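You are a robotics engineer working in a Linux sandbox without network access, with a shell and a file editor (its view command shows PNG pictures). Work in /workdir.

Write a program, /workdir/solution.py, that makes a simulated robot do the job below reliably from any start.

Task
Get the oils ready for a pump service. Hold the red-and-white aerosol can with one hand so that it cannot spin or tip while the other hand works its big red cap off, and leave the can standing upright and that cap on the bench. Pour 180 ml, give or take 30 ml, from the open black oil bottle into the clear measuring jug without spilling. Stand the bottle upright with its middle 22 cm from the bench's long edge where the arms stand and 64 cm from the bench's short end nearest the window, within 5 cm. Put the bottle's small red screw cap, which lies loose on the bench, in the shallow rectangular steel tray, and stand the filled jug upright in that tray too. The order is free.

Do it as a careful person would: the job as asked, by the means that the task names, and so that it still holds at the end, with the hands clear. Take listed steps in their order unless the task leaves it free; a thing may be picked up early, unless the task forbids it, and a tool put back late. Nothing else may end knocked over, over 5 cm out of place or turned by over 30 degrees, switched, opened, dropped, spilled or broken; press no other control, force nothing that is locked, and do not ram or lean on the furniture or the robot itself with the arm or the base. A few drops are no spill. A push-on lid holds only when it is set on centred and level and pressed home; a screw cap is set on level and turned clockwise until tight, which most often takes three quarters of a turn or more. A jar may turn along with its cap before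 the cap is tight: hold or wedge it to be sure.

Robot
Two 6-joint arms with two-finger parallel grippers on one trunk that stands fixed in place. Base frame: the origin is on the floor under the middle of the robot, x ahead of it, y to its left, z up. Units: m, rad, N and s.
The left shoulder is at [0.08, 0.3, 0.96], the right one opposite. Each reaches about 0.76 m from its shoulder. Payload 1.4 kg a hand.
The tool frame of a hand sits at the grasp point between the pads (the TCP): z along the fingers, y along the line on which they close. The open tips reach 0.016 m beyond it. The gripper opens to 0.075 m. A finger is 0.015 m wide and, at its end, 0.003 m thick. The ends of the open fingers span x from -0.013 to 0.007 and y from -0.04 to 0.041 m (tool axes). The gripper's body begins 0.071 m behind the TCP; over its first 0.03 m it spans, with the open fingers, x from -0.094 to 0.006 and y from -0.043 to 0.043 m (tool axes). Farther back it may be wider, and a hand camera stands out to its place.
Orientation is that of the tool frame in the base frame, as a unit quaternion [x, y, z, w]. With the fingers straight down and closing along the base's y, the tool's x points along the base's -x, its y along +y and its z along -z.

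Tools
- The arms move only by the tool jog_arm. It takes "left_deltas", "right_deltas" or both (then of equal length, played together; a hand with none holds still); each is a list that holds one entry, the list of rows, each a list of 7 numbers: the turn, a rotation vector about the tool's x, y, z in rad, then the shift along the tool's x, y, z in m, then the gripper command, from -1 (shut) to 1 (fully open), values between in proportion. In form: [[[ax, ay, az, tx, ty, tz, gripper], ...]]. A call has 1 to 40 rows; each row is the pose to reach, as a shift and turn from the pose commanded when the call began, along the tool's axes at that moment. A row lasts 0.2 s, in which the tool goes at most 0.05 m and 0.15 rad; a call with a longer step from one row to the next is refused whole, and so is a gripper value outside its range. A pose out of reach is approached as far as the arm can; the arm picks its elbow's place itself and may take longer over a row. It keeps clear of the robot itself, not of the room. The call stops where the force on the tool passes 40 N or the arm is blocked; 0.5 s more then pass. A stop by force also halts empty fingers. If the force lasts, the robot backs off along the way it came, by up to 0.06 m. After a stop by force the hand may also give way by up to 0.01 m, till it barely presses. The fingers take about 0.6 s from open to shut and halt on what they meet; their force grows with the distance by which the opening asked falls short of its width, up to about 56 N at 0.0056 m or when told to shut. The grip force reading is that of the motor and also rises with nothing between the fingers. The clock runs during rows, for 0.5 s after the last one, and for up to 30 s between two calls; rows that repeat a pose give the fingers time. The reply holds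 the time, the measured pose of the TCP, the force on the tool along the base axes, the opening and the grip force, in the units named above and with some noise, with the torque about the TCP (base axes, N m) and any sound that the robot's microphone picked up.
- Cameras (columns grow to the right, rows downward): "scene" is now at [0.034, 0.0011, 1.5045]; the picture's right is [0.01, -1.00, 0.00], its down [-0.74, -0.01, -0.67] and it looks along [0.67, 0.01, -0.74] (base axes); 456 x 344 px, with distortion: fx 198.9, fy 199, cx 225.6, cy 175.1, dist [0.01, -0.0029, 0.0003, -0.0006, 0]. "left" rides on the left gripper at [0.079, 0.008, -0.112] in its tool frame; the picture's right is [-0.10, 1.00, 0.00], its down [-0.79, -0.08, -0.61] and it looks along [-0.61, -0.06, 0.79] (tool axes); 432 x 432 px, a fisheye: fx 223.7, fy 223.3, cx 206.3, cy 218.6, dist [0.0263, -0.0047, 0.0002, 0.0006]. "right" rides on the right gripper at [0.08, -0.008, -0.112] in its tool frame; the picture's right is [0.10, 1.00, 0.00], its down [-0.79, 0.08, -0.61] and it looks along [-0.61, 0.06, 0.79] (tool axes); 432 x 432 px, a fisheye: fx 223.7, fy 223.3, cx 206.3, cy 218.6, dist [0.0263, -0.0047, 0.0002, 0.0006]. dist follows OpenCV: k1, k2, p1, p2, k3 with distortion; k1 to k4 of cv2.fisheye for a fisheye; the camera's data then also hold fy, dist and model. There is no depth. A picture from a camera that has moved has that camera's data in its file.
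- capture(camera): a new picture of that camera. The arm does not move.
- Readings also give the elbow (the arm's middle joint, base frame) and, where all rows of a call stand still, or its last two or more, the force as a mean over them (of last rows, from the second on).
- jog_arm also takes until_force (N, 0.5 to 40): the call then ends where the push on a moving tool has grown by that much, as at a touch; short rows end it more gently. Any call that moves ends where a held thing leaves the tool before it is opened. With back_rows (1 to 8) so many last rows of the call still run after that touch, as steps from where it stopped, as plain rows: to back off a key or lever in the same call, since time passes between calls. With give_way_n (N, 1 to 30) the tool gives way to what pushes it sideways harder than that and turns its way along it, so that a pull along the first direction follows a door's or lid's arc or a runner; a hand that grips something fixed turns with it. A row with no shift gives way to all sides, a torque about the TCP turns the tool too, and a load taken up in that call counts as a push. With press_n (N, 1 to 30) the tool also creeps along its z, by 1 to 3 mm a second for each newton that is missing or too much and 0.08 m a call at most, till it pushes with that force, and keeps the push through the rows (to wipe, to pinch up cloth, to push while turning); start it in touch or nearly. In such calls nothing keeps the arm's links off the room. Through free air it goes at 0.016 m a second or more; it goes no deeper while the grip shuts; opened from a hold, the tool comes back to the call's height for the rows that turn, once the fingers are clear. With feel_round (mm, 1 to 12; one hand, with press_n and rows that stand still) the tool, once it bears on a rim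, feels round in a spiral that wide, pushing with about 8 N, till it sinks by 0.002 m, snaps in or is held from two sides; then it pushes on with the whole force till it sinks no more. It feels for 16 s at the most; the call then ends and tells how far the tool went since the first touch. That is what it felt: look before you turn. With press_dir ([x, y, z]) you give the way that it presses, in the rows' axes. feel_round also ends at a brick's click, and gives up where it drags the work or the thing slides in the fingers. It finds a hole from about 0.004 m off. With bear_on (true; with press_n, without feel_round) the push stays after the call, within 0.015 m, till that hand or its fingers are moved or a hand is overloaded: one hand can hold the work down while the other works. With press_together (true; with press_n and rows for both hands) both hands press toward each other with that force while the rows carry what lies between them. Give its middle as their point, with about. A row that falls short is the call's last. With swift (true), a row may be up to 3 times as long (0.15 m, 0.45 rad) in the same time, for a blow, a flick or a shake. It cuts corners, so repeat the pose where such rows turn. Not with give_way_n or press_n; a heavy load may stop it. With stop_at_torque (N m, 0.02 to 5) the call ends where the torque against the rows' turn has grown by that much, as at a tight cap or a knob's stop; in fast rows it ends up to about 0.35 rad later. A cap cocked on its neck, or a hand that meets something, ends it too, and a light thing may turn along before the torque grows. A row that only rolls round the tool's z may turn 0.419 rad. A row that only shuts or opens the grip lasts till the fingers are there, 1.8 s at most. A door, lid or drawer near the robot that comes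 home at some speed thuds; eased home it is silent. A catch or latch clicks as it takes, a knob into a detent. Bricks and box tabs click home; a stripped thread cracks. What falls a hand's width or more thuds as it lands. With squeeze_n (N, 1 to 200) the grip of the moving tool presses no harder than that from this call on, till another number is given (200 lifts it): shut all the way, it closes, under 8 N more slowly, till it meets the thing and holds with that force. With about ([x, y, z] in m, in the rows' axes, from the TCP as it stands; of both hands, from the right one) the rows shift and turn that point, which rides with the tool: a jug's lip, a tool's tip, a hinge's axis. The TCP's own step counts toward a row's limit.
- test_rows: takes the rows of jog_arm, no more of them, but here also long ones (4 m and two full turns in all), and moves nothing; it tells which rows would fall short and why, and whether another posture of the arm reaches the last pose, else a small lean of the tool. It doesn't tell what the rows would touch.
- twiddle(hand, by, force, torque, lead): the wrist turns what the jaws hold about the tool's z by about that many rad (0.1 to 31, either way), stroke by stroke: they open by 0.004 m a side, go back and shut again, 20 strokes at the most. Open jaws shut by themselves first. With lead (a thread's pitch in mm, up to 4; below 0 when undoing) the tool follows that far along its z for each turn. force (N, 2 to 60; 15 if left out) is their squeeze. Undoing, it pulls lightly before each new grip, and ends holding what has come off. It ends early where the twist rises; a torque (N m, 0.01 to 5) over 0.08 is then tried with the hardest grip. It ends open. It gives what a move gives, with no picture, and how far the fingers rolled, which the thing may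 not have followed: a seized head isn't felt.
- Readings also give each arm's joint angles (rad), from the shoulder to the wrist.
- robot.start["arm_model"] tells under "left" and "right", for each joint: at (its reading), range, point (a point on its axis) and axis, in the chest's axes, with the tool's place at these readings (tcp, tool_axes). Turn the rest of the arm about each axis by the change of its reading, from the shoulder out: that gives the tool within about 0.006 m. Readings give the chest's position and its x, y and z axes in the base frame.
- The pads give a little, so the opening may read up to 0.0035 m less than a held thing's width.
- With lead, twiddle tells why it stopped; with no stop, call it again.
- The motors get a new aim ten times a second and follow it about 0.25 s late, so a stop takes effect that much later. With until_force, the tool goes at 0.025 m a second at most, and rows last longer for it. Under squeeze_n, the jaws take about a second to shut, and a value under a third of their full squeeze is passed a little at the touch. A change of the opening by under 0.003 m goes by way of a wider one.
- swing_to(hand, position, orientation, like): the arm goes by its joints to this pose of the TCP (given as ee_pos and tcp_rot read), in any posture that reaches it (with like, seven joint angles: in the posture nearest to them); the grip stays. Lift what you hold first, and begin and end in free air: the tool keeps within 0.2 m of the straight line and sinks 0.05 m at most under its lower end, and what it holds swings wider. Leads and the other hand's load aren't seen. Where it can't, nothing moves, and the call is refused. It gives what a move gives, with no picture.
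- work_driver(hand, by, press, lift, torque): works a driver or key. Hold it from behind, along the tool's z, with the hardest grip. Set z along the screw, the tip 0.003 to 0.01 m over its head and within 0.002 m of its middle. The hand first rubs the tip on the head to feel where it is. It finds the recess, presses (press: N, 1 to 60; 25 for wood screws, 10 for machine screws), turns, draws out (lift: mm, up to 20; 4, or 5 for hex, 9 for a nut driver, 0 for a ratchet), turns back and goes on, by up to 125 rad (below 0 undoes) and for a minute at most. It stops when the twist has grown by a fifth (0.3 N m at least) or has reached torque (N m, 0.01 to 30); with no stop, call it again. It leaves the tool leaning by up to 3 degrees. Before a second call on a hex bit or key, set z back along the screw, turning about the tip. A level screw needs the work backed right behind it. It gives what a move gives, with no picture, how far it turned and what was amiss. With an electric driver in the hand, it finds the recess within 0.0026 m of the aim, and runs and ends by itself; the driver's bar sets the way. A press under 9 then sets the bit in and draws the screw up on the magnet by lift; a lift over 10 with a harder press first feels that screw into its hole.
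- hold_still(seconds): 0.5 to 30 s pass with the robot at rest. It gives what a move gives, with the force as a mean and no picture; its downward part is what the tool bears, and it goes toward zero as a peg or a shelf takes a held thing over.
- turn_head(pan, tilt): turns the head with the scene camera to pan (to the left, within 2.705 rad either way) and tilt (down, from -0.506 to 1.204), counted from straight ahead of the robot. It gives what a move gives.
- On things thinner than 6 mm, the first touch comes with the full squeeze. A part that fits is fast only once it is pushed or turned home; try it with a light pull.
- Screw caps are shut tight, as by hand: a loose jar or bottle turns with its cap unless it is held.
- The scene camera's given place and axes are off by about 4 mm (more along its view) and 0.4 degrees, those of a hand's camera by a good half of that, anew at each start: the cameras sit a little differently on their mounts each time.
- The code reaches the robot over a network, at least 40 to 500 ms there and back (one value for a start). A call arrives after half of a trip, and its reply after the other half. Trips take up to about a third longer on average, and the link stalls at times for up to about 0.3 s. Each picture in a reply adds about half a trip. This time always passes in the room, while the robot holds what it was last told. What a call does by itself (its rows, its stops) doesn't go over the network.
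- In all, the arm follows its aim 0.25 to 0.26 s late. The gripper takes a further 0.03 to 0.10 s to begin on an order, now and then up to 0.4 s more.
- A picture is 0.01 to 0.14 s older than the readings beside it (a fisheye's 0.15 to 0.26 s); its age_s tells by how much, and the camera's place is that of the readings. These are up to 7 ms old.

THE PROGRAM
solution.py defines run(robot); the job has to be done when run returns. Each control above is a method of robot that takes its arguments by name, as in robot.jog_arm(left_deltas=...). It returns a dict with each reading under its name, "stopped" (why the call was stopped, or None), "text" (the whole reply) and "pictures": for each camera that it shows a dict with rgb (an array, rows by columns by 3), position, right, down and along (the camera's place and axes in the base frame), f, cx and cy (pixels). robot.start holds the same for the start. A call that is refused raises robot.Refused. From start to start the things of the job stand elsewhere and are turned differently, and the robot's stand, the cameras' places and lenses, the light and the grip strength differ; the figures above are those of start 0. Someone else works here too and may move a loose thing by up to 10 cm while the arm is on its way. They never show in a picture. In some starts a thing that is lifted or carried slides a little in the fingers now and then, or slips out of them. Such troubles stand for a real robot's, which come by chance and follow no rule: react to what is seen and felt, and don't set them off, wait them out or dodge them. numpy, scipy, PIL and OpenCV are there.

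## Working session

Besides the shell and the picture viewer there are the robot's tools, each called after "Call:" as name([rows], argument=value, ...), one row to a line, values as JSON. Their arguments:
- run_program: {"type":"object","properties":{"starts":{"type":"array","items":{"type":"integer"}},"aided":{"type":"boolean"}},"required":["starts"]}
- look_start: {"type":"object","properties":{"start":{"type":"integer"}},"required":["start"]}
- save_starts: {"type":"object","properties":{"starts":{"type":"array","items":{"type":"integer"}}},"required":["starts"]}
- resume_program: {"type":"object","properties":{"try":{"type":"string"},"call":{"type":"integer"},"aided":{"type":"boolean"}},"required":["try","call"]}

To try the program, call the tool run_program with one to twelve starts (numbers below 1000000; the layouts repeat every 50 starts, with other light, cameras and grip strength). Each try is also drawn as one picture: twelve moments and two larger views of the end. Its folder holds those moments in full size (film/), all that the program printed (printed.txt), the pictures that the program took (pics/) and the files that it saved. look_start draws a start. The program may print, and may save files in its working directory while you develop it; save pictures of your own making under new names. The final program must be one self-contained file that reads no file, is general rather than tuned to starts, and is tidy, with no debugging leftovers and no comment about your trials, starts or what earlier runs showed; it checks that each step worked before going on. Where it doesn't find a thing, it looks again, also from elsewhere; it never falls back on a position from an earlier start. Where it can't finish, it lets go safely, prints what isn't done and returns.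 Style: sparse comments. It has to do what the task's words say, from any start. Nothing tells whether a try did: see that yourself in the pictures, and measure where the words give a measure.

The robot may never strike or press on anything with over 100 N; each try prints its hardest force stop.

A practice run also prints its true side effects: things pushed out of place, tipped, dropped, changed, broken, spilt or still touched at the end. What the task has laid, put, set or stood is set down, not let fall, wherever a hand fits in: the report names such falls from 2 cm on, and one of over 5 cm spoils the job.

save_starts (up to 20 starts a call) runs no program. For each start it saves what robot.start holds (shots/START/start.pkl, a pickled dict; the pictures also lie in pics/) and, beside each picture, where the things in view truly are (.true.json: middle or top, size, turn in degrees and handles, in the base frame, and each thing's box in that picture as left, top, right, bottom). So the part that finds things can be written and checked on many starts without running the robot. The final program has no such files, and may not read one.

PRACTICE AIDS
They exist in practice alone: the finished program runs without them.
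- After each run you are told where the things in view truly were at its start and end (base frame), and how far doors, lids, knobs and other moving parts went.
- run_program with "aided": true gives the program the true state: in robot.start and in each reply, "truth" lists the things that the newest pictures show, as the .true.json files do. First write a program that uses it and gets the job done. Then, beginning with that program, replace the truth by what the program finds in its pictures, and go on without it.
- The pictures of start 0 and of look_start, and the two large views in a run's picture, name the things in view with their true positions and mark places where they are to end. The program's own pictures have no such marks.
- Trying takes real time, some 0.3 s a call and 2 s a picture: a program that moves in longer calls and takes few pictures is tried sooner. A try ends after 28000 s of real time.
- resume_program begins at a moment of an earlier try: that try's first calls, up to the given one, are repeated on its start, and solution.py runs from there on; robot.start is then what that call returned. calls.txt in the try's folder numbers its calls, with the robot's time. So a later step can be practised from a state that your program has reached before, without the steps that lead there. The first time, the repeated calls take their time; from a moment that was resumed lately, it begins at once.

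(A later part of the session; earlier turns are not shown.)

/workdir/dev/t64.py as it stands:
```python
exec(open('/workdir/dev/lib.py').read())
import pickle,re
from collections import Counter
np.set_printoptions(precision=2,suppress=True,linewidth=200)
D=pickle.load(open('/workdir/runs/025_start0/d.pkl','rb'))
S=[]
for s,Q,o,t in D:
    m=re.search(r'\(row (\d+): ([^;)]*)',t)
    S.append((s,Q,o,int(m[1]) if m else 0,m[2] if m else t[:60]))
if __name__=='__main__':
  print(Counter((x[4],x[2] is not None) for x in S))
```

Call:
run_program(starts=[0], aided=true)

```text
start 0: the program ran to its end; ended at 38 s after 526 calls; force stops 0; side effects: none; picture: runs/025_start0/film.png
truly, at the start (base frame, m): penetrating oil can middle [0.531, -0.37, 0.861], turned 138.0 degrees; motor oil bottle middle [0.481, -0.17, 0.891], turned 24.0 degrees; measuring jug middle [0.608, 0.08, 0.852], turned 90.0 degrees; front strip of the bench top [0.515, -0.09, 0.78], turned -90.0 degrees; lid middle [0.5, -0.03, 0.791], turned -90.0 degrees; steel parts tray middle [0.517, 0.316, 0.791], turned -131.0 degrees; steel parts tray top [0.517, 0.316, 0.782], turned -131.0 degrees; lid middle [0.531, -0.37, 0.933], turned 138.0 degrees; short T-spanner middle [0.744, 0.46, 0.786], turned 18.0 degrees; clutch rotor middle [0.625, 0.625, 0.84], turned to -0.0 degrees (shut 0.0, open 360.0); 24 mm spanner middle [0.68, -0.422, 0.787], turned -88.0 degrees; stripped engine middle [0.651, 0.647, 0.844], turned -90.0 degrees; primer bulb middle [0.595, 0.688, 0.873], slid to -0.0 (shut 0.0, open 0.006)
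truly, at the end (base frame, m): penetrating oil can middle [0.531, -0.37, 0.861], turned 138.0 degrees; motor oil bottle middle [0.481, -0.17, 0.891], turned 24.0 degrees; measuring jug middle [0.608, 0.08, 0.852], turned 90.0 degrees; front strip of the bench top [0.515, -0.09, 0.78], turned -90.0 degrees; lid middle [0.5, -0.03, 0.791], turned -90.0 degrees; steel parts tray middle [0.517, 0.316, 0.791], turned -131.0 degrees; steel parts tray top [0.517, 0.316, 0.782], turned -131.0 degrees; lid middle [0.531, -0.37, 0.933], turned 138.0 degrees
truly, parts that move: clutch rotor turns from 0 (shut) to 360 (open) degrees: -0 at the start, -0 to -0 on the way, -0 at the end; primer bulb slides from 0 (shut) to 6 (open) mm: -0 at the start, -0 to -0 on the way, -0 at the end
```

```bash
cd /workdir; python dev/t64.py
```

```text
Counter({('every row is in reach', False): 361, ('every row is in reach', True): 72, ("the arm would meet the robot's body", False): 35, ('the arm would meet the other arm', True): 27, ('joint 4 at its end (1 is at the shoulder', False): 10, ('joint 6 at its end (1 is at the shoulder', False): 5, ('the arm would meet the other arm', False): 5, ('joint 4, 6 at its end (1 is at the shoulder', False): 2, ("the arm can't take that pose from this posture", False): 2, ('joint 4 at its end (1 is at the shoulder', True): 1})
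```

```bash
cd /workdir; wc -l dev/src/*; cat dev/build.sh; cat dev/t64.py
```

```text
  100 dev/src/a_geo.py
  100 dev/src/b_kin.py
  109 dev/src/c_things.py
   70 dev/src/d_plan.py
   85 dev/src/e_camera.py
  128 dev/src/f_reg.py
  277 dev/src/f_see.py
   29 dev/src/g_gauge.py
  126 dev/src/h_arm.py
  318 dev/src/i_look.py
  209 dev/src/j_hand.py
  380 dev/src/k_job.py
   65 dev/src/z_debug.py
 1996 total
#!/bin/bash
cd /workdir
if [ "$1" = final ]; then cat $(ls dev/src/[a-y]_*.py) | grep -v '#D$' > solution.py; else cat dev/src/[a-z]_*.py > solution.py; fi
python -m py_compile solution.py && rm -rf __pycache__
exec(open('/workdir/dev/lib.py').read())
import pickle,re
from collections import Counter
np.set_printoptions(precision=2,suppress=True,linewidth=200)
D=pickle.load(open('/workdir/runs/025_start0/d.pkl','rb'))
S=[]
for s,Q,o,t in D:
    m=re.search(r'\(row (\d+): ([^;)]*)',t)
    S.append((s,Q,o,int(m[1]) if m else 0,m[2] if m else t[:60]))
if __name__=='__main__':
  print(Counter((x[4],x[2] is not None) for x in S))
```

```bash
cd /workdir; cat dev/src/a_geo.py dev/src/b_kin.py dev/src/c_things.py dev/src/d_plan.py
```

```text
"""Uncaps the aerosol can, pours 180 ml of oil, and puts the bottle, its cap and the jug in their places."""
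import itertools
from collections import Counter
from dataclasses import dataclass, replace

import cv2
import numpy as np
from scipy.spatial import cKDTree
from scipy.spatial.transform import Rotation

BENCH_Z = 0.78
UP = np.array([0., 0., 1.])
SIDES = ('left', 'right')


class Trouble(Exception):
    """A step did not work and may be tried again."""


class Cramped(Trouble):
    """No way was found with the clearance asked for."""


# ---------------------------------------------------------------- geometry

def rot(v):
    v = np.asarray(v, float)
    return Rotation.from_rotvec(v.reshape(-1, 3)).as_matrix().reshape(v.shape + (3,))


def rotvec(R):
    return Rotation.from_matrix(R.reshape(-1, 3, 3)).as_rotvec().reshape(R.shape[:-1])


def turn(axis, angle):
    return rot(np.multiply.outer(angle, np.eye(3)[axis]))


def dot(a, b):
    return np.einsum('...i,...i', a, b)


def heading(angle):
    return np.stack([np.cos(angle), np.sin(angle), np.zeros_like(angle)], -1)


def bearing(v):
    return np.arctan2(v[..., 1], v[..., 0])


def wrap(angle, period=2 * np.pi):
    return (angle + period / 2) % period - period / 2


def apart(a, b):
    return np.hypot(*(np.asarray(a)[:2] - np.asarray(b)[:2]))


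def grid(*axes):
    return np.stack(np.meshgrid(*axes, indexing='ij'), -1).reshape(-1, len(axes))


def aimed(azimuth, dip, roll=0.):
    """Tool axes for fingers that point along an azimuth and dip below the horizontal."""
    return turn(2, azimuth) @ turn(1, np.pi / 2 + np.asarray(dip)) @ turn(2, roll)


def pose(p, R):
    p, R = np.asarray(p, float), np.asarray(R)
    T = np.zeros(np.broadcast_shapes(p.shape[:-1], R.shape[:-2]) + (4, 4))
    T[..., :3, :3], T[..., :3, 3], T[..., 3, 3] = R, p, 1
    return T


def moved(T, shift):
    return pose(T[..., :3, 3] + shift, T[..., :3, :3])


def apply(T, points):
    return points @ np.swapaxes(T[..., :3, :3], -1, -2) + T[..., None, :3, 3]


def offset(a, b):
    """Shift and turn from pose a to pose b, in base axes."""
    return np.concatenate([b[..., :3, 3] - a[..., :3, 3], rotvec(b[..., :3, :3] @ np.swapaxes(a[..., :3, :3], -1, -2))], -1)


def nudged(T, d):
    return pose(T[..., :3, 3] + d[..., :3], rot(d[..., 3:]) @ T[..., :3, :3])


def line(a, b, step=0.02, swing=0.07):
    d = offset(a, b)
    n = int(max(np.linalg.norm(d[:3]) / step, np.linalg.norm(d[3:]) / swing)) + 1
    return nudged(a, np.outer(np.arange(1, n + 1) / n, d))


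def lines(*poses):
    return np.concatenate([poses[0][None]] + [line(a, b) for a, b in zip(poses, poses[1:])])


# ---------------------------------------------------------------- the arms

UPPER, FORE, KINK, WRIST = 0.264, 0.2522, 0.240, 0.0736
TCP_FROM_WRIST = np.array([0.044, 0., 0.167])
BASE = {'left': np.array([0.06, 0.3, 0.96]), 'right': np.array([0.06, -0.3, 0.96])}
LOW = np.array([-2.58, -1.53, 0.245, -1.535, -1.535, -2.059])
HIGH = np.array([2.58, 2.05, 3.05, 1.535, 1.535, 2.059])
STIFFNESS = np.array([80, 80, 80, 20, 10, 10])
OPEN = 0.075
CAMERA_ON_HAND = np.array([0.08, 0., -0.112])


def chain(side, q):
    """The joints' places and axes, and the tool's pose."""
    A = turn(2, q[..., 0])
    upper, fore, B = (A @ turn(1, a) for a in (q[..., 1], q[..., 1] + q[..., 2] - KINK, q[..., 1:4].sum(-1)))
    shoulder = BASE[side] + 0.02 * A[..., 0]
    elbow = shoulder + UPPER * upper[..., 2]
    pitch = elbow + FORE * fore[..., 2]
    wrist = pitch + WRIST * B[..., 2]
    R = B @ turn(0, q[..., 4]) @ turn(2, q[..., 5])
    places = np.stack([BASE[side] + 0 * wrist, shoulder, elbow, pitch, wrist, wrist], -2)
    axes = np.stack([A[..., 2], A[..., 1], A[..., 1], A[..., 1], B[..., 0], R[..., 2]], -2)
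    return places, axes, pose(wrist + R @ TCP_FROM_WRIST, R)


def fk(side, q):
    return chain(side, np.asarray(q, float))[2]


def ik(side, T):
    """Joint angles for tool poses; out of reach, the elbow comes out beyond its range."""
    R = T[..., :3, :3]
    wrist = T[..., :3, 3] - R @ TCP_FROM_WRIST - BASE[side]
    swing = bearing(wrist)
    M = turn(2, -swing) @ R
    yaw = -np.arcsin(np.clip(M[..., 1, 2], -1, 1))
    pitch = wrap(np.arctan2(M[..., 0, 2], M[..., 2, 2]) - 2) + 2
    N = turn(0, -yaw) @ turn(1, -pitch) @ M
    r = np.hypot(wrist[..., 0], wrist[..., 1]) - 0.02 - WRIST * np.sin(pitch)
    h = wrist[..., 2] - WRIST * np.cos(pitch)
    c = np.clip((r * r + h * h - UPPER ** 2 - FORE ** 2) / (2 * UPPER * FORE), -1, 1)
    bend = np.arccos(c)
    shoulder = np.arctan2(r, h) - np.arctan2(FORE * np.sin(bend), UPPER + FORE * c)
    return np.stack([swing, shoulder, bend + KINK, pitch - shoulder - bend - KINK, yaw, bearing(N[..., 0])], -1)


def slack(q):
    """How far the nearest joint is from the end of its useful range."""
    return np.minimum(q - LOW - [0, 0, 0.33, 0, 0, 0], HIGH - q).min(-1)


def sag(side, q, point):
    """How far the joints yield to each newton that hangs at a point."""
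    places, axes, _ = chain(side, q)
    return -np.cross(axes, point[..., None, :] - places)[..., 2] / STIFFNESS


def finger(width, sign):
    rows = ((0.014, -0.008, 0.003), (0., -0.019, 0.007), (-0.02, -0.037, 0.012), (-0.04, -0.055, 0.018), (-0.055, -0.093, 0.024), (-0.071, -0.094, 0.024))
    return np.array([(x, sign * (width / 2 + y), z) for z, top, thick in rows
                     for x in np.linspace(0.007, top, 2 + int(-top / 0.022)) for y in (0, thick)])


def palm(width):
    half = max(0.043, width / 2 + 0.024)
    return grid(np.linspace(-0.094, 0.008, 5), np.linspace(-half, half, 5), [-0.071, -0.105])


def hand_balls(width):
    """Spheres (x, y, z, radius) in the tool frame that outline a hand and its camera."""
    points = np.vstack([finger(width, 1), finger(width, -1), palm(width)])
    balls = [(-0.044, 0, -0.13, 0.031), (-0.044, 0, -0.17, 0.033), (0.08, 0, -0.123, 0.021), (0.035, 0, -0.125, 0.02), (0, 0, -0.125, 0.02)]
    return np.vstack([np.c_[points, np.zeros(len(points))], balls])


def arm_balls(side, q, hand):
    """Centres and radii of spheres that outline the arm, with the given ones on its tool."""
    places, axes, T = chain(side, q)
    shoulder, elbow, pitch, wrist = (places[..., i, :] for i in (1, 2, 3, 4))
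    knee = pitch - 0.245 * (turn(2, q[..., 0]) @ turn(1, q[..., 1] + q[..., 2]))[..., 2]
    back = -axes[..., 4, :]
    links = [shoulder + (elbow - shoulder) * t for t in (0.4, 0.7, 1)] + [knee + (pitch - knee) * t for t in (0.05, 0.3, 0.5, 0.68, 0.85, 1)]
    links += [wrist + 0.06 * back, pitch + 0.045 * back]
    return np.concatenate([np.stack(links, -2), apply(T, hand[:, :3])], -2), np.r_[[0.055] * 5, [0.042] * 6, hand[:, 3]]


def hand_solids(width):
    """Convex parts of a hand, in the tool frame, as its own camera sees them."""
    body = grid([-0.15, -0.01], [-0.035, 0.035], [-0.1, -0.2])
    return [finger(width, 1), finger(width, -1), palm(width), body]


def arm_solids(side, q, width):
    centres, radii = arm_balls(side, q, hand_balls(width)[-5:])
    corners = grid(*[[-1, 0, 1]] * 3)[np.arange(27) != 13]
    corners = 1.15 * corners / np.linalg.norm(corners, axis=1, keepdims=True)
    return list(centres[:, None] + radii[:, None, None] * corners) + [apply(fk(side, q), part) for part in hand_solids(width)[:3]]


# ---------------------------------------------------------------- the things

CAN_R, CAN_TOP, BIG_CAP_FOOT, BIG_CAP_H = 0.033, 0.161, 0.130, 0.046
JUG_H, JUG_FLOOR, JUG_INNER, JUG_WALL, JUG_TAPER = 0.145, 0.0025, 0.0475, 0.002, 0.075
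TRAY_X, TRAY_Y, TRAY_H, TRAY_FLOOR = 0.092, 0.065, 0.022, 0.002
MOUTH = 0.218

# Upright blocks with rounded corners: x, y, half length, half width, corner radius, bottom, top.
BLOCKS = {kind: np.array(blocks, float) for kind, blocks in {
    'can': [(0, 0, 0, 0, CAN_R, 0, BIG_CAP_FOOT + BIG_CAP_H)],
    'open can': [(0, 0, 0, 0, CAN_R, 0, CAN_TOP)],
    'big cap': [(0, 0, 0, 0, CAN_R, 0, BIG_CAP_H)],
    'small cap': [(0, 0, 0, 0, 0.02, 0, 0.022)],
    'bottle': [(0, 0, 0.0415, 0.012, 0.017, 0, 0.166), (0, 0, 0.027, 0.006, 0.019, 0.166, 0.19), (0, 0, 0, 0, 0.018, 0.19, 0.223)],
    'jug': [(0, 0, 0, 0, 0.052, 0, 0.035), (0, 0, 0, 0, 0.061, 0.035, JUG_H), (0.08, 0, 0.021, 0.01, 0, 0.03, 0.14), (-0.058, 0, 0, 0, 0.014, 0.125, JUG_H)],
    'tray': [(x, 0, 0, TRAY_Y, 0.003, 0, TRAY_H) for x in (-TRAY_X, TRAY_X)] + [(0, y, TRAY_X, 0, 0.003, 0, TRAY_H) for y in (-TRAY_Y, TRAY_Y)],
    'clutter': [(1, 0, 1, 2, 0, 0, 0.14)],
}.items()}


def section(half_x, half_y, radius, z, n=24):
    u = heading((np.arange(n) + 0.5) * 2 * np.pi / n)
    return np.sign(u) * [half_x, half_y, 0] + radius * u + z * UP


def skin(kind):
    """Points on the surface of a thing, in its own frame."""
    rings = [section(hx, hy, r, z, 12) + [x, y, 0] for x, y, hx, hy, r, z0, z1 in BLOCKS[kind]
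             for z in np.linspace(z0, z1, 2 + int((z1 - z0) / 0.045))]
    sides = [(ring + np.roll(ring, 1, 0))[::3] / 2 for ring in rings]
    return np.vstack(rings + sides + [rings[0] / 2])


@dataclass(eq=False)
class Thing:
    """at is the middle of its foot, oil the depth in it, and sure whether a hand camera has last seen it there."""
    kind: str
    at: np.ndarray
    yaw: float = 0.
    oil: float = 0.
    sure: bool = False

    @property
    def frame(self):
        return pose(self.at, turn(2, self.yaw))

    @property
    def middle(self):
        return self.at + 0.5 * BLOCKS[self.kind][:, 6].max() * UP

    def gap(self, points):
        local, blocks = (points - self.at) @ turn(2, self.yaw), BLOCKS[self.kind]
        dx, dy = (np.abs(local[..., i, None] - blocks[:, i]) - blocks[:, i + 2] for i in (0, 1))
        flat = np.hypot(np.maximum(dx, 0), np.maximum(dy, 0)) + np.minimum(np.maximum(dx, dy), 0) - blocks[:, 4]
        high = local[..., 2, None] - blocks[:, 6]
        return (np.hypot(np.maximum(flat, 0), np.maximum(high, 0)) + np.minimum(np.maximum(flat, high), 0)).min(-1)


@dataclass
class Grips:
    """Ways to take one kind of thing: tool poses in its frame, and the level or downward ways in to them."""
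    poses: np.ndarray
    ways: np.ndarray
    merit: np.ndarray
    opening: float
    width: float
    tolerance: float = 0.005


AZIMUTHS = np.arange(48) * np.pi / 24


def camera_drop(dip):
    return 0.098 * np.cos(dip) - 0.11 * np.sin(dip)


def can_grips():
    azimuth, dip = grid(AZIMUTHS, [0.14, 0.22, 0.3]).T
    p = np.outer(np.maximum(camera_drop(dip) + 0.021, 0.085), UP) - 0.003 * heading(azimuth)
    return Grips(pose(p, aimed(azimuth, dip)), 0.1 * heading(azimuth), -0.04 * dip, OPEN, 0.065)


def bottle_grips():
    azimuth, dip = grid([0, np.pi], [0.15, 0.25, 0.35, 0.45]).T
    p = np.outer(np.maximum(camera_drop(dip) + 0.032, 0.09), UP) - (0.003 + 0.045 * dip[:, None]) * heading(azimuth)
    return Grips(pose(p, aimed(azimuth, dip)), 0.1 * heading(azimuth), -0.02 * dip, OPEN, 0.057)


def neck_grips():
    azimuth, dip = grid(AZIMUTHS, [0.35, 0.55, 0.75]).T
    return Grips(pose(0.215 * UP - 0.003 * heading(azimuth), aimed(azimuth, dip)), 0.06 * heading(azimuth) - 0.04 * UP, 0 * dip, 0.065, 0.032)


def small_cap_grips():
    azimuth, dip = grid(AZIMUTHS, [0.73, 0.88, 1.05, 1.25]).T
    return Grips(pose(0.02 * UP - 0.005 * heading(azimuth), aimed(azimuth, dip)), 0.015 * heading(azimuth) - 0.07 * UP, 0 * dip, 0.065, 0.0385, 0.0025)


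def jug_grips():
    """Pinches on the wall, away from the handle and the spout."""
    azimuth, dip, side = grid(AZIMUTHS[np.abs(np.cos(AZIMUTHS)) > 0.7], [0.5, 0.62, 0.75, 0.95], [-1, 1]).T
    depth = np.minimum(0.006 + 0.016 * dip, 0.018)
    p = (JUG_INNER + JUG_TAPER * (JUG_H - 0.018)) * heading(azimuth + side * np.pi / 2) + np.outer(JUG_H - depth, UP)
    p += (0.5 * (depth + 0.007 / np.cos(dip)) / np.tan(dip) - 0.007)[:, None] * heading(azimuth)
    R = turn(2, azimuth) @ turn(0, -side * JUG_TAPER) @ aimed(0., dip)
    merit = -0.02 * np.sin(azimuth) ** 2 - 0.05 * np.maximum(0.75 - dip, 0)
    return Grips(pose(p, R), np.outer(np.ones_like(dip), -0.065 * UP), merit, 0.04, 0.0055, 0.0045)


# ---------------------------------------------------------------- planning

class Space:
    """What an arm has to keep clear of."""

    def __init__(self, things, other_arm=None):
        self.things, self.other_arm = things, other_arm

    def gap(self, centres, radii):
        gaps = [(thing.gap(centres) - radii).min(-1) for thing in self.things] + [np.ones(centres.shape[:-2])]
        if self.other_arm is not None:
            points, sizes = self.other_arm
            for group in (sizes == 0, sizes > 0):
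                distance, nearest = cKDTree(points[group]).query(centres, distance_upper_bound=0.15)
                gaps.append((distance - np.r_[sizes[group], 0][nearest] - radii).min(-1) - 0.008)
        return np.min(gaps, 0)

    def rate(self, side, paths, hand, enough=0.04):
        """For each path of tool poses: its clearance, with a little added for joints far from their ends."""
        q = ik(side, paths)
        free = slack(q).min(-1)
        score = np.full(len(paths), -1.)
        for part in np.array_split(np.flatnonzero(free > 0.04), 1 + q.size // 3000):
            if len(part):
                gap = self.gap(*arm_balls(side, q[part], hand)).min(-1)
                score[part] = np.minimum(gap, enough) + 0.04 * (np.minimum(free[part], 0.3) - 0.3)
        return score

    def route(self, side, start, goal, hand, level, margin=0.035):
        """Tool poses from start to goal, straight if level is set, else by the joints."""
        def leg(a, b):
            if level:
                return line(a, b)
            qa, qb = ik(side, a), ik(side, b)
            n = int(max(np.abs(qb - qa).sum() / 0.13, np.abs(qb - qa)[:3].max() / 0.06)) + 1
            return fk(side, qa + np.outer(np.arange(1, n + 1) / n, qb - qa))

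        def room(poses):
            q = ik(side, poses)
            centres, radii = arm_balls(side, q, hand)
            gap = np.minimum(self.gap(centres, radii), (centres[..., 2] - radii).min(-1) - BENCH_Z)
            return np.where(slack(q) > -0.03, gap, -1)

        def detours():
            yield []
            for z in np.arange(0.84, 1.26, 0.04):
                yield [moved(T, (z - T[2, 3]) * UP) for T in (start, goal) if T[2, 3] < z - 0.01]
            rng, whole = np.random.default_rng(0), offset(start, goal)
            for spread in np.linspace(0.3, 1.3, 150):
                yield [moved(nudged(start, whole * (t + spread * rng.uniform(-0.3, 0.3))), spread * rng.uniform([-0.15, -0.15, 0], [0.12, 0.15, 0.3])) for t in (0, 1)]

        ends = np.array([start, goal])
        at_ends, best = room(ends), (-1, None)
        for vias in detours():
            if vias and (room(np.array(vias)) < 0).any():
                continue
            stops = [start, *vias, goal]
            legs = [leg(a, b) for a, b in zip(stops, stops[1:])]
            path = np.concatenate(legs)
            away = np.linalg.norm(path[:, None, :3, 3] - ends[:, :3, 3], axis=-1)
            short = (room(path) - np.minimum((at_ends - 0.003 + 0.2 * away).min(-1), margin)).min()
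            if short > best[0]:
                best = short, legs
            if short >= 0:
                break
        if best[0] < -0.4 * margin:
            raise Cramped('no free way for the arm')
        return best[1]
```

```bash
cd /workdir; cat dev/src/h_arm.py dev/src/j_hand.py
```

```text
# ---------------------------------------------------------------- arm control

class Arm:
    """Drives one soft arm to true poses, allowing for its joint offsets, friction and load."""
    STICK = np.array([0.003, 0.01, 0.006, 0.006, 0.005, 0.004])
    DROOP = 0.13

    def __init__(self, job, side):
        self.job, self.side = job, side
        self.opening, self.clearance, self.load = OPEN, OPEN, 0.
        self.held, self.hold, self.lost, self.slid, self.way = None, np.eye(4), False, 0., None
        self.resync()

    def resync(self):
        """Takes the hand to hang from its command by its load alone."""
        q, self.aim = ik(self.side, self.read), self.pose
        self.command = fk(self.side, q - self.load * sag(self.side, q, self.centre(self.aim)))
        self.trim, self.drag = np.zeros(6), np.zeros(6)

    @property
    def read(self):
        return pose(self.job.now[self.side + '_ee_pos'], Rotation.from_quat(self.job.now[self.side + '_tcp_rot']).as_matrix())

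    @property
    def q(self):
        raw, mirror = self.job.now[self.side + '_joint angles'], -1 if self.side == 'left' else 1
        return np.array([mirror * raw[0], raw[1], raw[3], raw[4], mirror * (raw[5] - np.pi / 2), mirror * raw[6]])

    @property
    def pose(self):
        return self.job.calibration.correct(self.side, self.q, self.read)

    @property
    def width(self):
        return self.job.now[self.side + '_grip_width']

    @property
    def gripping(self):
        return self.held is not None and not self.lost and self.width > 0.0012

    def centre(self, tools):
        return apply(tools @ self.hold, 0.07 * UP[None])[..., 0, :]

    def hand(self):
        if self.held is None:
            return hand_balls(self.opening)
        points = apply(self.hold, skin(self.held.kind))
        return np.vstack([hand_balls(self.width), np.c_[points, np.zeros(len(points))]])

    def balls(self):
        return arm_balls(self.side, ik(self.side, self.pose), self.hand())

    def heed(self, reply, commands):
        self.job.now, self.command, stop = reply, commands[-1], reply['stopped']
        note_move(self, commands)  #D
        if stop:
            self.resync()
            other = self.job.other(self)
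            self.lost |= 'left the tool' in stop and (other.held is None or other.gripping)
            raise Trouble(f'the {self.side} arm was stopped: {stop}')

    def jog(self, commands):
        commands = np.concatenate([line(a, b, 0.048, 0.145) for a, b in zip([self.command, *commands], commands)])
        for part in np.array_split(commands, 1 + (len(commands) - 1) // 40):
            local = np.linalg.inv(self.command) @ part
            rows = np.c_[rotvec(local[:, :3, :3]), local[:, :3, 3], np.full(len(part), 2 * self.opening / OPEN - 1)]
            self.heed(self.job.robot.jog_arm(**{self.side + '_deltas': [rows.tolist()]}), part)

    def swing(self, command):
        try:
            reply = self.job.robot.swing_to(hand=self.side, position=command[:3, 3].tolist(), like=list(self.job.now[self.side + '_joint angles']),
                                            orientation=Rotation.from_matrix(command[:3, :3]).as_quat().tolist())
        except self.job.robot.Refused:
            note('SWING REFUSED', traceback.format_exc()[-200:])  #D
            return self.jog([command])
        self.heed(reply, command[None])

    def play(self, path, load=None):
        """Follows true poses, one a row, while the load that is allowed for goes over to the given one."""
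        side, q = self.side, ik(self.side, path)
        loads = np.linspace(self.load, self.load if load is None else load, len(path) + 1)[1:]
        readings = q - self.job.calibration.offsets(side)
        motors = readings - loads[:, None] * sag(side, q, self.centre(path)) + self.trim
        for motor, step in zip(motors, np.diff(q, axis=0, prepend=ik(side, self.aim)[None])):
            self.drag = np.clip(self.drag + step, -np.maximum(self.STICK, -self.drag), np.maximum(self.STICK, self.drag))
            motor += self.drag
        commands = fk(side, np.clip(motors, LOW, HIGH))
        self.aim, self.load = path[-1], loads[-1]
        # jog_arm takes a loaded hand that droops far from its command for blocked.
        if self.load and np.linalg.norm(offset(fk(side, readings[-1]), commands[-1])[3:]) > self.DROOP:
            for command in commands[::-2][::-1]:
                self.swing(command)
        else:
            self.jog(commands)

    def follow(self, legs):
        """Eases along each leg in turn."""
        path, last = [], self.aim
        for leg in legs:
            first, final = line(last, leg[0], 0.012, 0.04), line(leg[-2] if len(leg) > 1 else last, leg[-1], 0.008, 0.03)
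            path += [final] if len(leg) == 1 else [first, leg[1:-1], final]
            last = leg[-1]
        self.play(np.concatenate(path))

    def slide(self, goal, step=0.008, load=None):
        self.play(line(self.aim, goal, step, 0.04), load)

    def wait(self, rows=2, load=None):
        self.play(np.array([self.aim] * rows), load)

    def settle(self, tolerance=0.0015, tries=3):
        """Trims away what the hand is off its aim, and tells whether it got there."""
        for _ in range(tries):
            error = offset(self.pose, self.aim)
            if np.linalg.norm(error[:3]) < tolerance and np.linalg.norm(error[3:]) < 10 * tolerance:
                break
            self.trim = np.clip(self.trim + ik(self.side, self.aim) - ik(self.side, self.pose), -0.06, 0.06)
            self.wait()
        return np.linalg.norm(offset(self.pose, self.aim)[:3]) < 0.01

    def jaws(self, opening):
        if opening != self.opening:
            self.opening = opening
            self.wait(4)



# ---------------------------------------------------------------- picking up and setting down

WEIGHT = {'can': 3.4, 'open can': 3.3, 'bottle': 4.6, 'jug': 1.45, 'small cap': 0., 'big cap': 0.}
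ML_WEIGHT = 0.0086


def spots_round(centre, radii):
    steps = np.vstack([[0, 0, 0]] + [r * heading(AZIMUTHS[::4]) for r in radii])
    return np.r_[centre[:2], BENCH_Z] + steps, np.linalg.norm(steps, axis=1)


def frames_at(spots, merit, yaws):
    return pose(spots[:, None], turn(2, yaws)).reshape(-1, 4, 4), np.repeat(merit, len(yaws))


def approaches(tools, ways):
    return np.stack([moved(tools, -back * ways) for back in (1, 0.5, 0)] + [moved(tools, 0.04 * UP)], 1)


class Handler(Lookout):
    @property
    def poured(self):
        return millilitres(self.things['jug'].oil) if 'jug' in self.things else 0.

    def weight(self, thing):
        return WEIGHT[thing.kind] + ML_WEIGHT * self.poured * {'bottle': -1, 'jug': 1}.get(thing.kind, 0)

    def choose_grip(self, thing, grips, sides, need, usable=None, like=None):
        """The best arm and grip with enough clearance; usable tells how well one serves what follows."""
        paths, hand = approaches(thing.frame @ grips.poses, grips.ways @ thing.frame[:3, :3].T), hand_balls(grips.opening)
        scores = np.array([self.space(self.arms[side], thing).rate(side, paths, hand) + grips.merit - 0.01 * i for i, side in enumerate(sides)])
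        if like is not None:
            scores -= 0.004 * np.linalg.norm(grips.poses[:, :3, 2] - grips.poses[like, :3, 2], axis=1)
        best = need, None
        for i, k in np.array(np.unravel_index(np.argsort(-scores, None), scores.shape)).T:
            if scores[i, k] <= best[0]:
                break
            score = min(scores[i, k], usable(self.arms[sides[i]], k)) if usable else scores[i, k]
            if score > best[0]:
                best = score, (self.arms[sides[i]], k)
        note('grip', thing.kind, best[0], best[1] and (best[1][0].side, best[1][1]))  #D
        return best[1]

    def pick(self, thing, grips, sides, need, usable=None):
        for _ in range(5):
            self.clear_doubts()
            if not thing.sure:
                break
            choice = self.choose_grip(thing, grips, sides, need, usable)
            if choice is None:
                raise Cramped(f'no room to take the {thing.kind}')
            arm, k = choice
            self.park(self.other(arm))
            arm.opening = arm.clearance = grips.opening
            self.overlook(arm, thing.middle, thing.yaw + bearing(grips.poses[k, :3, 2]))
            choice = self.review(arm, thing) and self.choose_grip(thing, grips, [arm.side], need - 0.003, usable, k)
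            if choice and self.reach(arm, thing, grips, choice[1]) and self.lift(arm, thing, grips, choice[1]):
                return arm
        raise Trouble(f'the {thing.kind} is not where it was seen')

    def reach(self, arm, thing, grips, k):
        """Brings the open fingers round a thing; gives up as soon as something is found to have moved."""
        def stage(back):
            return moved(thing.frame @ grips.poses[k], -back * thing.frame[:3, :3] @ grips.ways[k])

        self.travel(arm, stage(1))
        start = arm.aim
        for back in (0.45, 0):
            if not arm.settle():
                raise Trouble(f'the hand did not get to the {thing.kind}')
            arm.wait(1)
            if not self.confirm(arm, thing):
                arm.slide(start, 0.012)
                return False
            if back:
                arm.slide(stage(1))
            arm.way = grips.ways[k] @ grips.poses[k, :3, :3]
            arm.slide(stage(back))
        if not arm.settle(0.003, 1):
            thing.sure = False
            raise Trouble(f'the hand met something at the {thing.kind}')
        return True

    def lift(self, arm, thing, grips, k):
        """Shuts the fingers and lifts a little. What slides in them is put down again for a better grip."""
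        arm.jaws(0.)
        note('closed', thing.kind, arm.width)  #D
        if abs(arm.width - grips.width) > grips.tolerance:
            thing.sure = False
            raise Trouble(f'the fingers missed the {thing.kind}')
        nominal = np.linalg.inv(grips.poses[k])
        arm.held, arm.lost, arm.slid = thing, False, 0.
        arm.hold = moved(nominal, (np.linalg.inv(arm.pose) @ thing.frame - nominal)[:3, 3] * [1, 0, 1])
        arm.aim = thing.frame @ np.linalg.inv(arm.hold)
        arm.slide(moved(arm.aim, 0.01 * UP), 0.002, load=self.weight(thing))
        arm.slide(moved(arm.aim, 0.02 * UP))
        arm.settle(0.004, 2)
        seen = self.reseat(arm, [arm], 0.003)
        if arm.slid > 0.01 or (thing.kind == 'can' and not seen):
            self.set_down(arm, thing.frame)
        return arm.held is thing

    def let_go(self, arm):
        arm.held, arm.load = None, 0.
        arm.jaws(arm.clearance)
        way, arm.way = arm.way, None
        arm.slide(moved(arm.aim, -arm.aim[:3, :3] @ way), 0.012)
        arm.trim = np.zeros(6)

    def place_scores(self, arm, thing, frames, hold, way, opening):
        tools, space = frames @ np.linalg.inv(hold), self.space(arm, thing)
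        score = space.rate(arm.side, approaches(tools, tools[:, :3, :3] @ way), hand_balls(opening))
        some = score > -0.02
        score[some] = np.minimum(score[some], 0.16 * score[some].clip(0) + space.gap(apply(frames[some], skin(thing.kind)), 0))
        return score

    def usable(self, thing, grips, options, bonus):
        """A rating of grips by the best place that each lets the thing be set down in."""
        def rate(arm, k):
            T, (frames, merit) = grips.poses[k], options()
            return (self.place_scores(arm, thing, frames, np.linalg.inv(T), grips.ways[k] @ T[:3, :3], grips.opening) + merit).max() + bonus
        return rate

    def hover(self, arm, goal):
        """Goes to a pose above the place, and tells whether the bench and the held thing are as expected."""
        foot = arm.hold[:3, 3]
        self.travel(arm, goal)
        arm.settle(0.002)
        self.reseat(arm, [arm], 0.004)
        return self.review(arm) and np.linalg.norm(arm.hold[:3, 3] - foot) < 0.012

    def place(self, arm, options):
        """Sets the held thing down on the best of the frames that options gives, with their merits."""
        thing, tray = arm.held, self.things['tray']
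        for _ in range(4):
            frames, merit = options()
            score = self.place_scores(arm, thing, frames, arm.hold, arm.way, arm.clearance)
            if score.max() < -0.01:
                raise Cramped(f'no room to set the {thing.kind} down')
            frame = frames[np.where(score >= -0.01, score + merit, -1).argmax()]
            note('place', thing.kind, (score + merit).max(), frame[:3, 3])  #D
            tool = frame @ np.linalg.inv(arm.hold)
            high = moved(tool, min(arm.aim[2, 3] - tool[2, 3], 0.17) * UP)
            stops = [high] * int(high[2, 3] > tool[2, 3] + 0.1 and self.space(arm).rate(arm.side, high[None, None], arm.hand())[0] > 0.01)
            if all(self.hover(arm, stop) for stop in stops + [moved(tool, 0.04 * UP)]):
                break
            self.clear_doubts()
        else:
            raise Trouble(f'the place for the {thing.kind} could not be made sure of')
        into_tray = self.in_tray(replace(thing, at=frame[:3, 3]))
        if into_tray:
            find = Sight(self.snap(arm)).refine(tray, 0.006, 0.004)
            note('   tray from above', told(find), find.thing.at - tray.at)  #D
            frame = moved(frame, (find.quality > LEAST['tray']) * np.clip(find.thing.at - tray.at, -0.008, 0.008) * [1, 1, 0])
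            arm.slide(moved(frame @ np.linalg.inv(arm.hold), 0.035 * UP))
            arm.settle(0.002, 2)
        self.set_down(arm, frame, 0.011 if into_tray else np.inf)

    def set_down(self, arm, frame, most=np.inf):
        """Lowers the held thing onto a frame and lets go, unless it comes to rest more than a given height too high."""
        thing, tool = arm.held, frame @ np.linalg.inv(arm.hold)
        arm.slide(moved(tool, 0.012 * UP))
        arm.settle(0.002, 2 * (most == np.inf))
        arm.slide(moved(tool, -0.003 * UP), 0.004)
        arm.wait(3, load=0.)
        self.snap(arm)  #D
        if (arm.pose - arm.aim)[2, 3] > most:
            arm.slide(moved(tool, 0.045 * UP), 0.004, load=self.weight(thing))
            raise Trouble(f'the {thing.kind} came down on something')
        thing.at, thing.yaw, thing.sure = frame[:3, 3].copy(), bearing(frame[:3, 0]), True
        if thing.kind == 'jug':
            self.lean_votes(0.5)
        self.let_go(arm)
        self.snap(arm)  #D

    def free_places(self, thing, taker=None):
        """Bare spots on the bench, out of the way of all that is still to be done, and within reach of an arm that is to take the thing."""
        others = self.standing(thing)
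        ys = [other.at[1] for other in others]
        spots = grid(self.edge + np.arange(0.06, 0.3, 0.03), np.arange(min(ys) - 0.1, max(ys) + 0.05, 0.03), [BENCH_Z])
        room = np.minimum(Space(others + self.clutter).gap(spots[:, None], CAN_R), np.linalg.norm(spots - self.goal, axis=1) - 0.13)
        bench, _ = self.bench_map()
        contrast = cv2.dilate(np.abs(blur(bench, 1) - blur(bench, 12)), cv2.getStructuringElement(cv2.MORPH_ELLIPSE, (41, 41)))
        room -= 0.3 * np.maximum(sample(contrast, ((spots - PLANE[0, 0]) / RES)[:, [1, 0]]) - 0.25, 0)
        room -= np.array([self.in_tray(replace(thing, at=spot)) for spot in spots])
        if taker:
            room -= 2 * np.maximum(np.linalg.norm((spots - BASE[taker.side])[:, :2], axis=1) - 0.55, 0) + 0.7 * np.maximum(spots[:, 1] - 0.1, 0)
        best = np.argsort(-room)[:32]
        return frames_at(spots[best], 0.4 * (np.minimum(room[best], 0.1) - 0.1), AZIMUTHS[::2])

    def recover(self):
        """Takes note of what has slipped out of a hand, and takes the empty hands away."""
        for arm in self.arms.values():
            if arm.held is not None and not arm.gripping:
                thing, frame = arm.held, arm.pose @ arm.hold
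                thing.at, thing.yaw, thing.sure = np.r_[frame[:2, 3], BENCH_Z], bearing(frame[:3, 0]), False
                if thing.kind == 'jug':
                    self.lean_votes(0.1)
                arm.held, arm.load = None, 0.
                arm.resync()
        for arm in self.arms.values():
            if arm.held is None and arm.way is not None:
                self.let_go(arm)
        for arm in self.arms.values():
            if arm.held is None:
                self.park(arm)
            arm.swing(arm.command)
```

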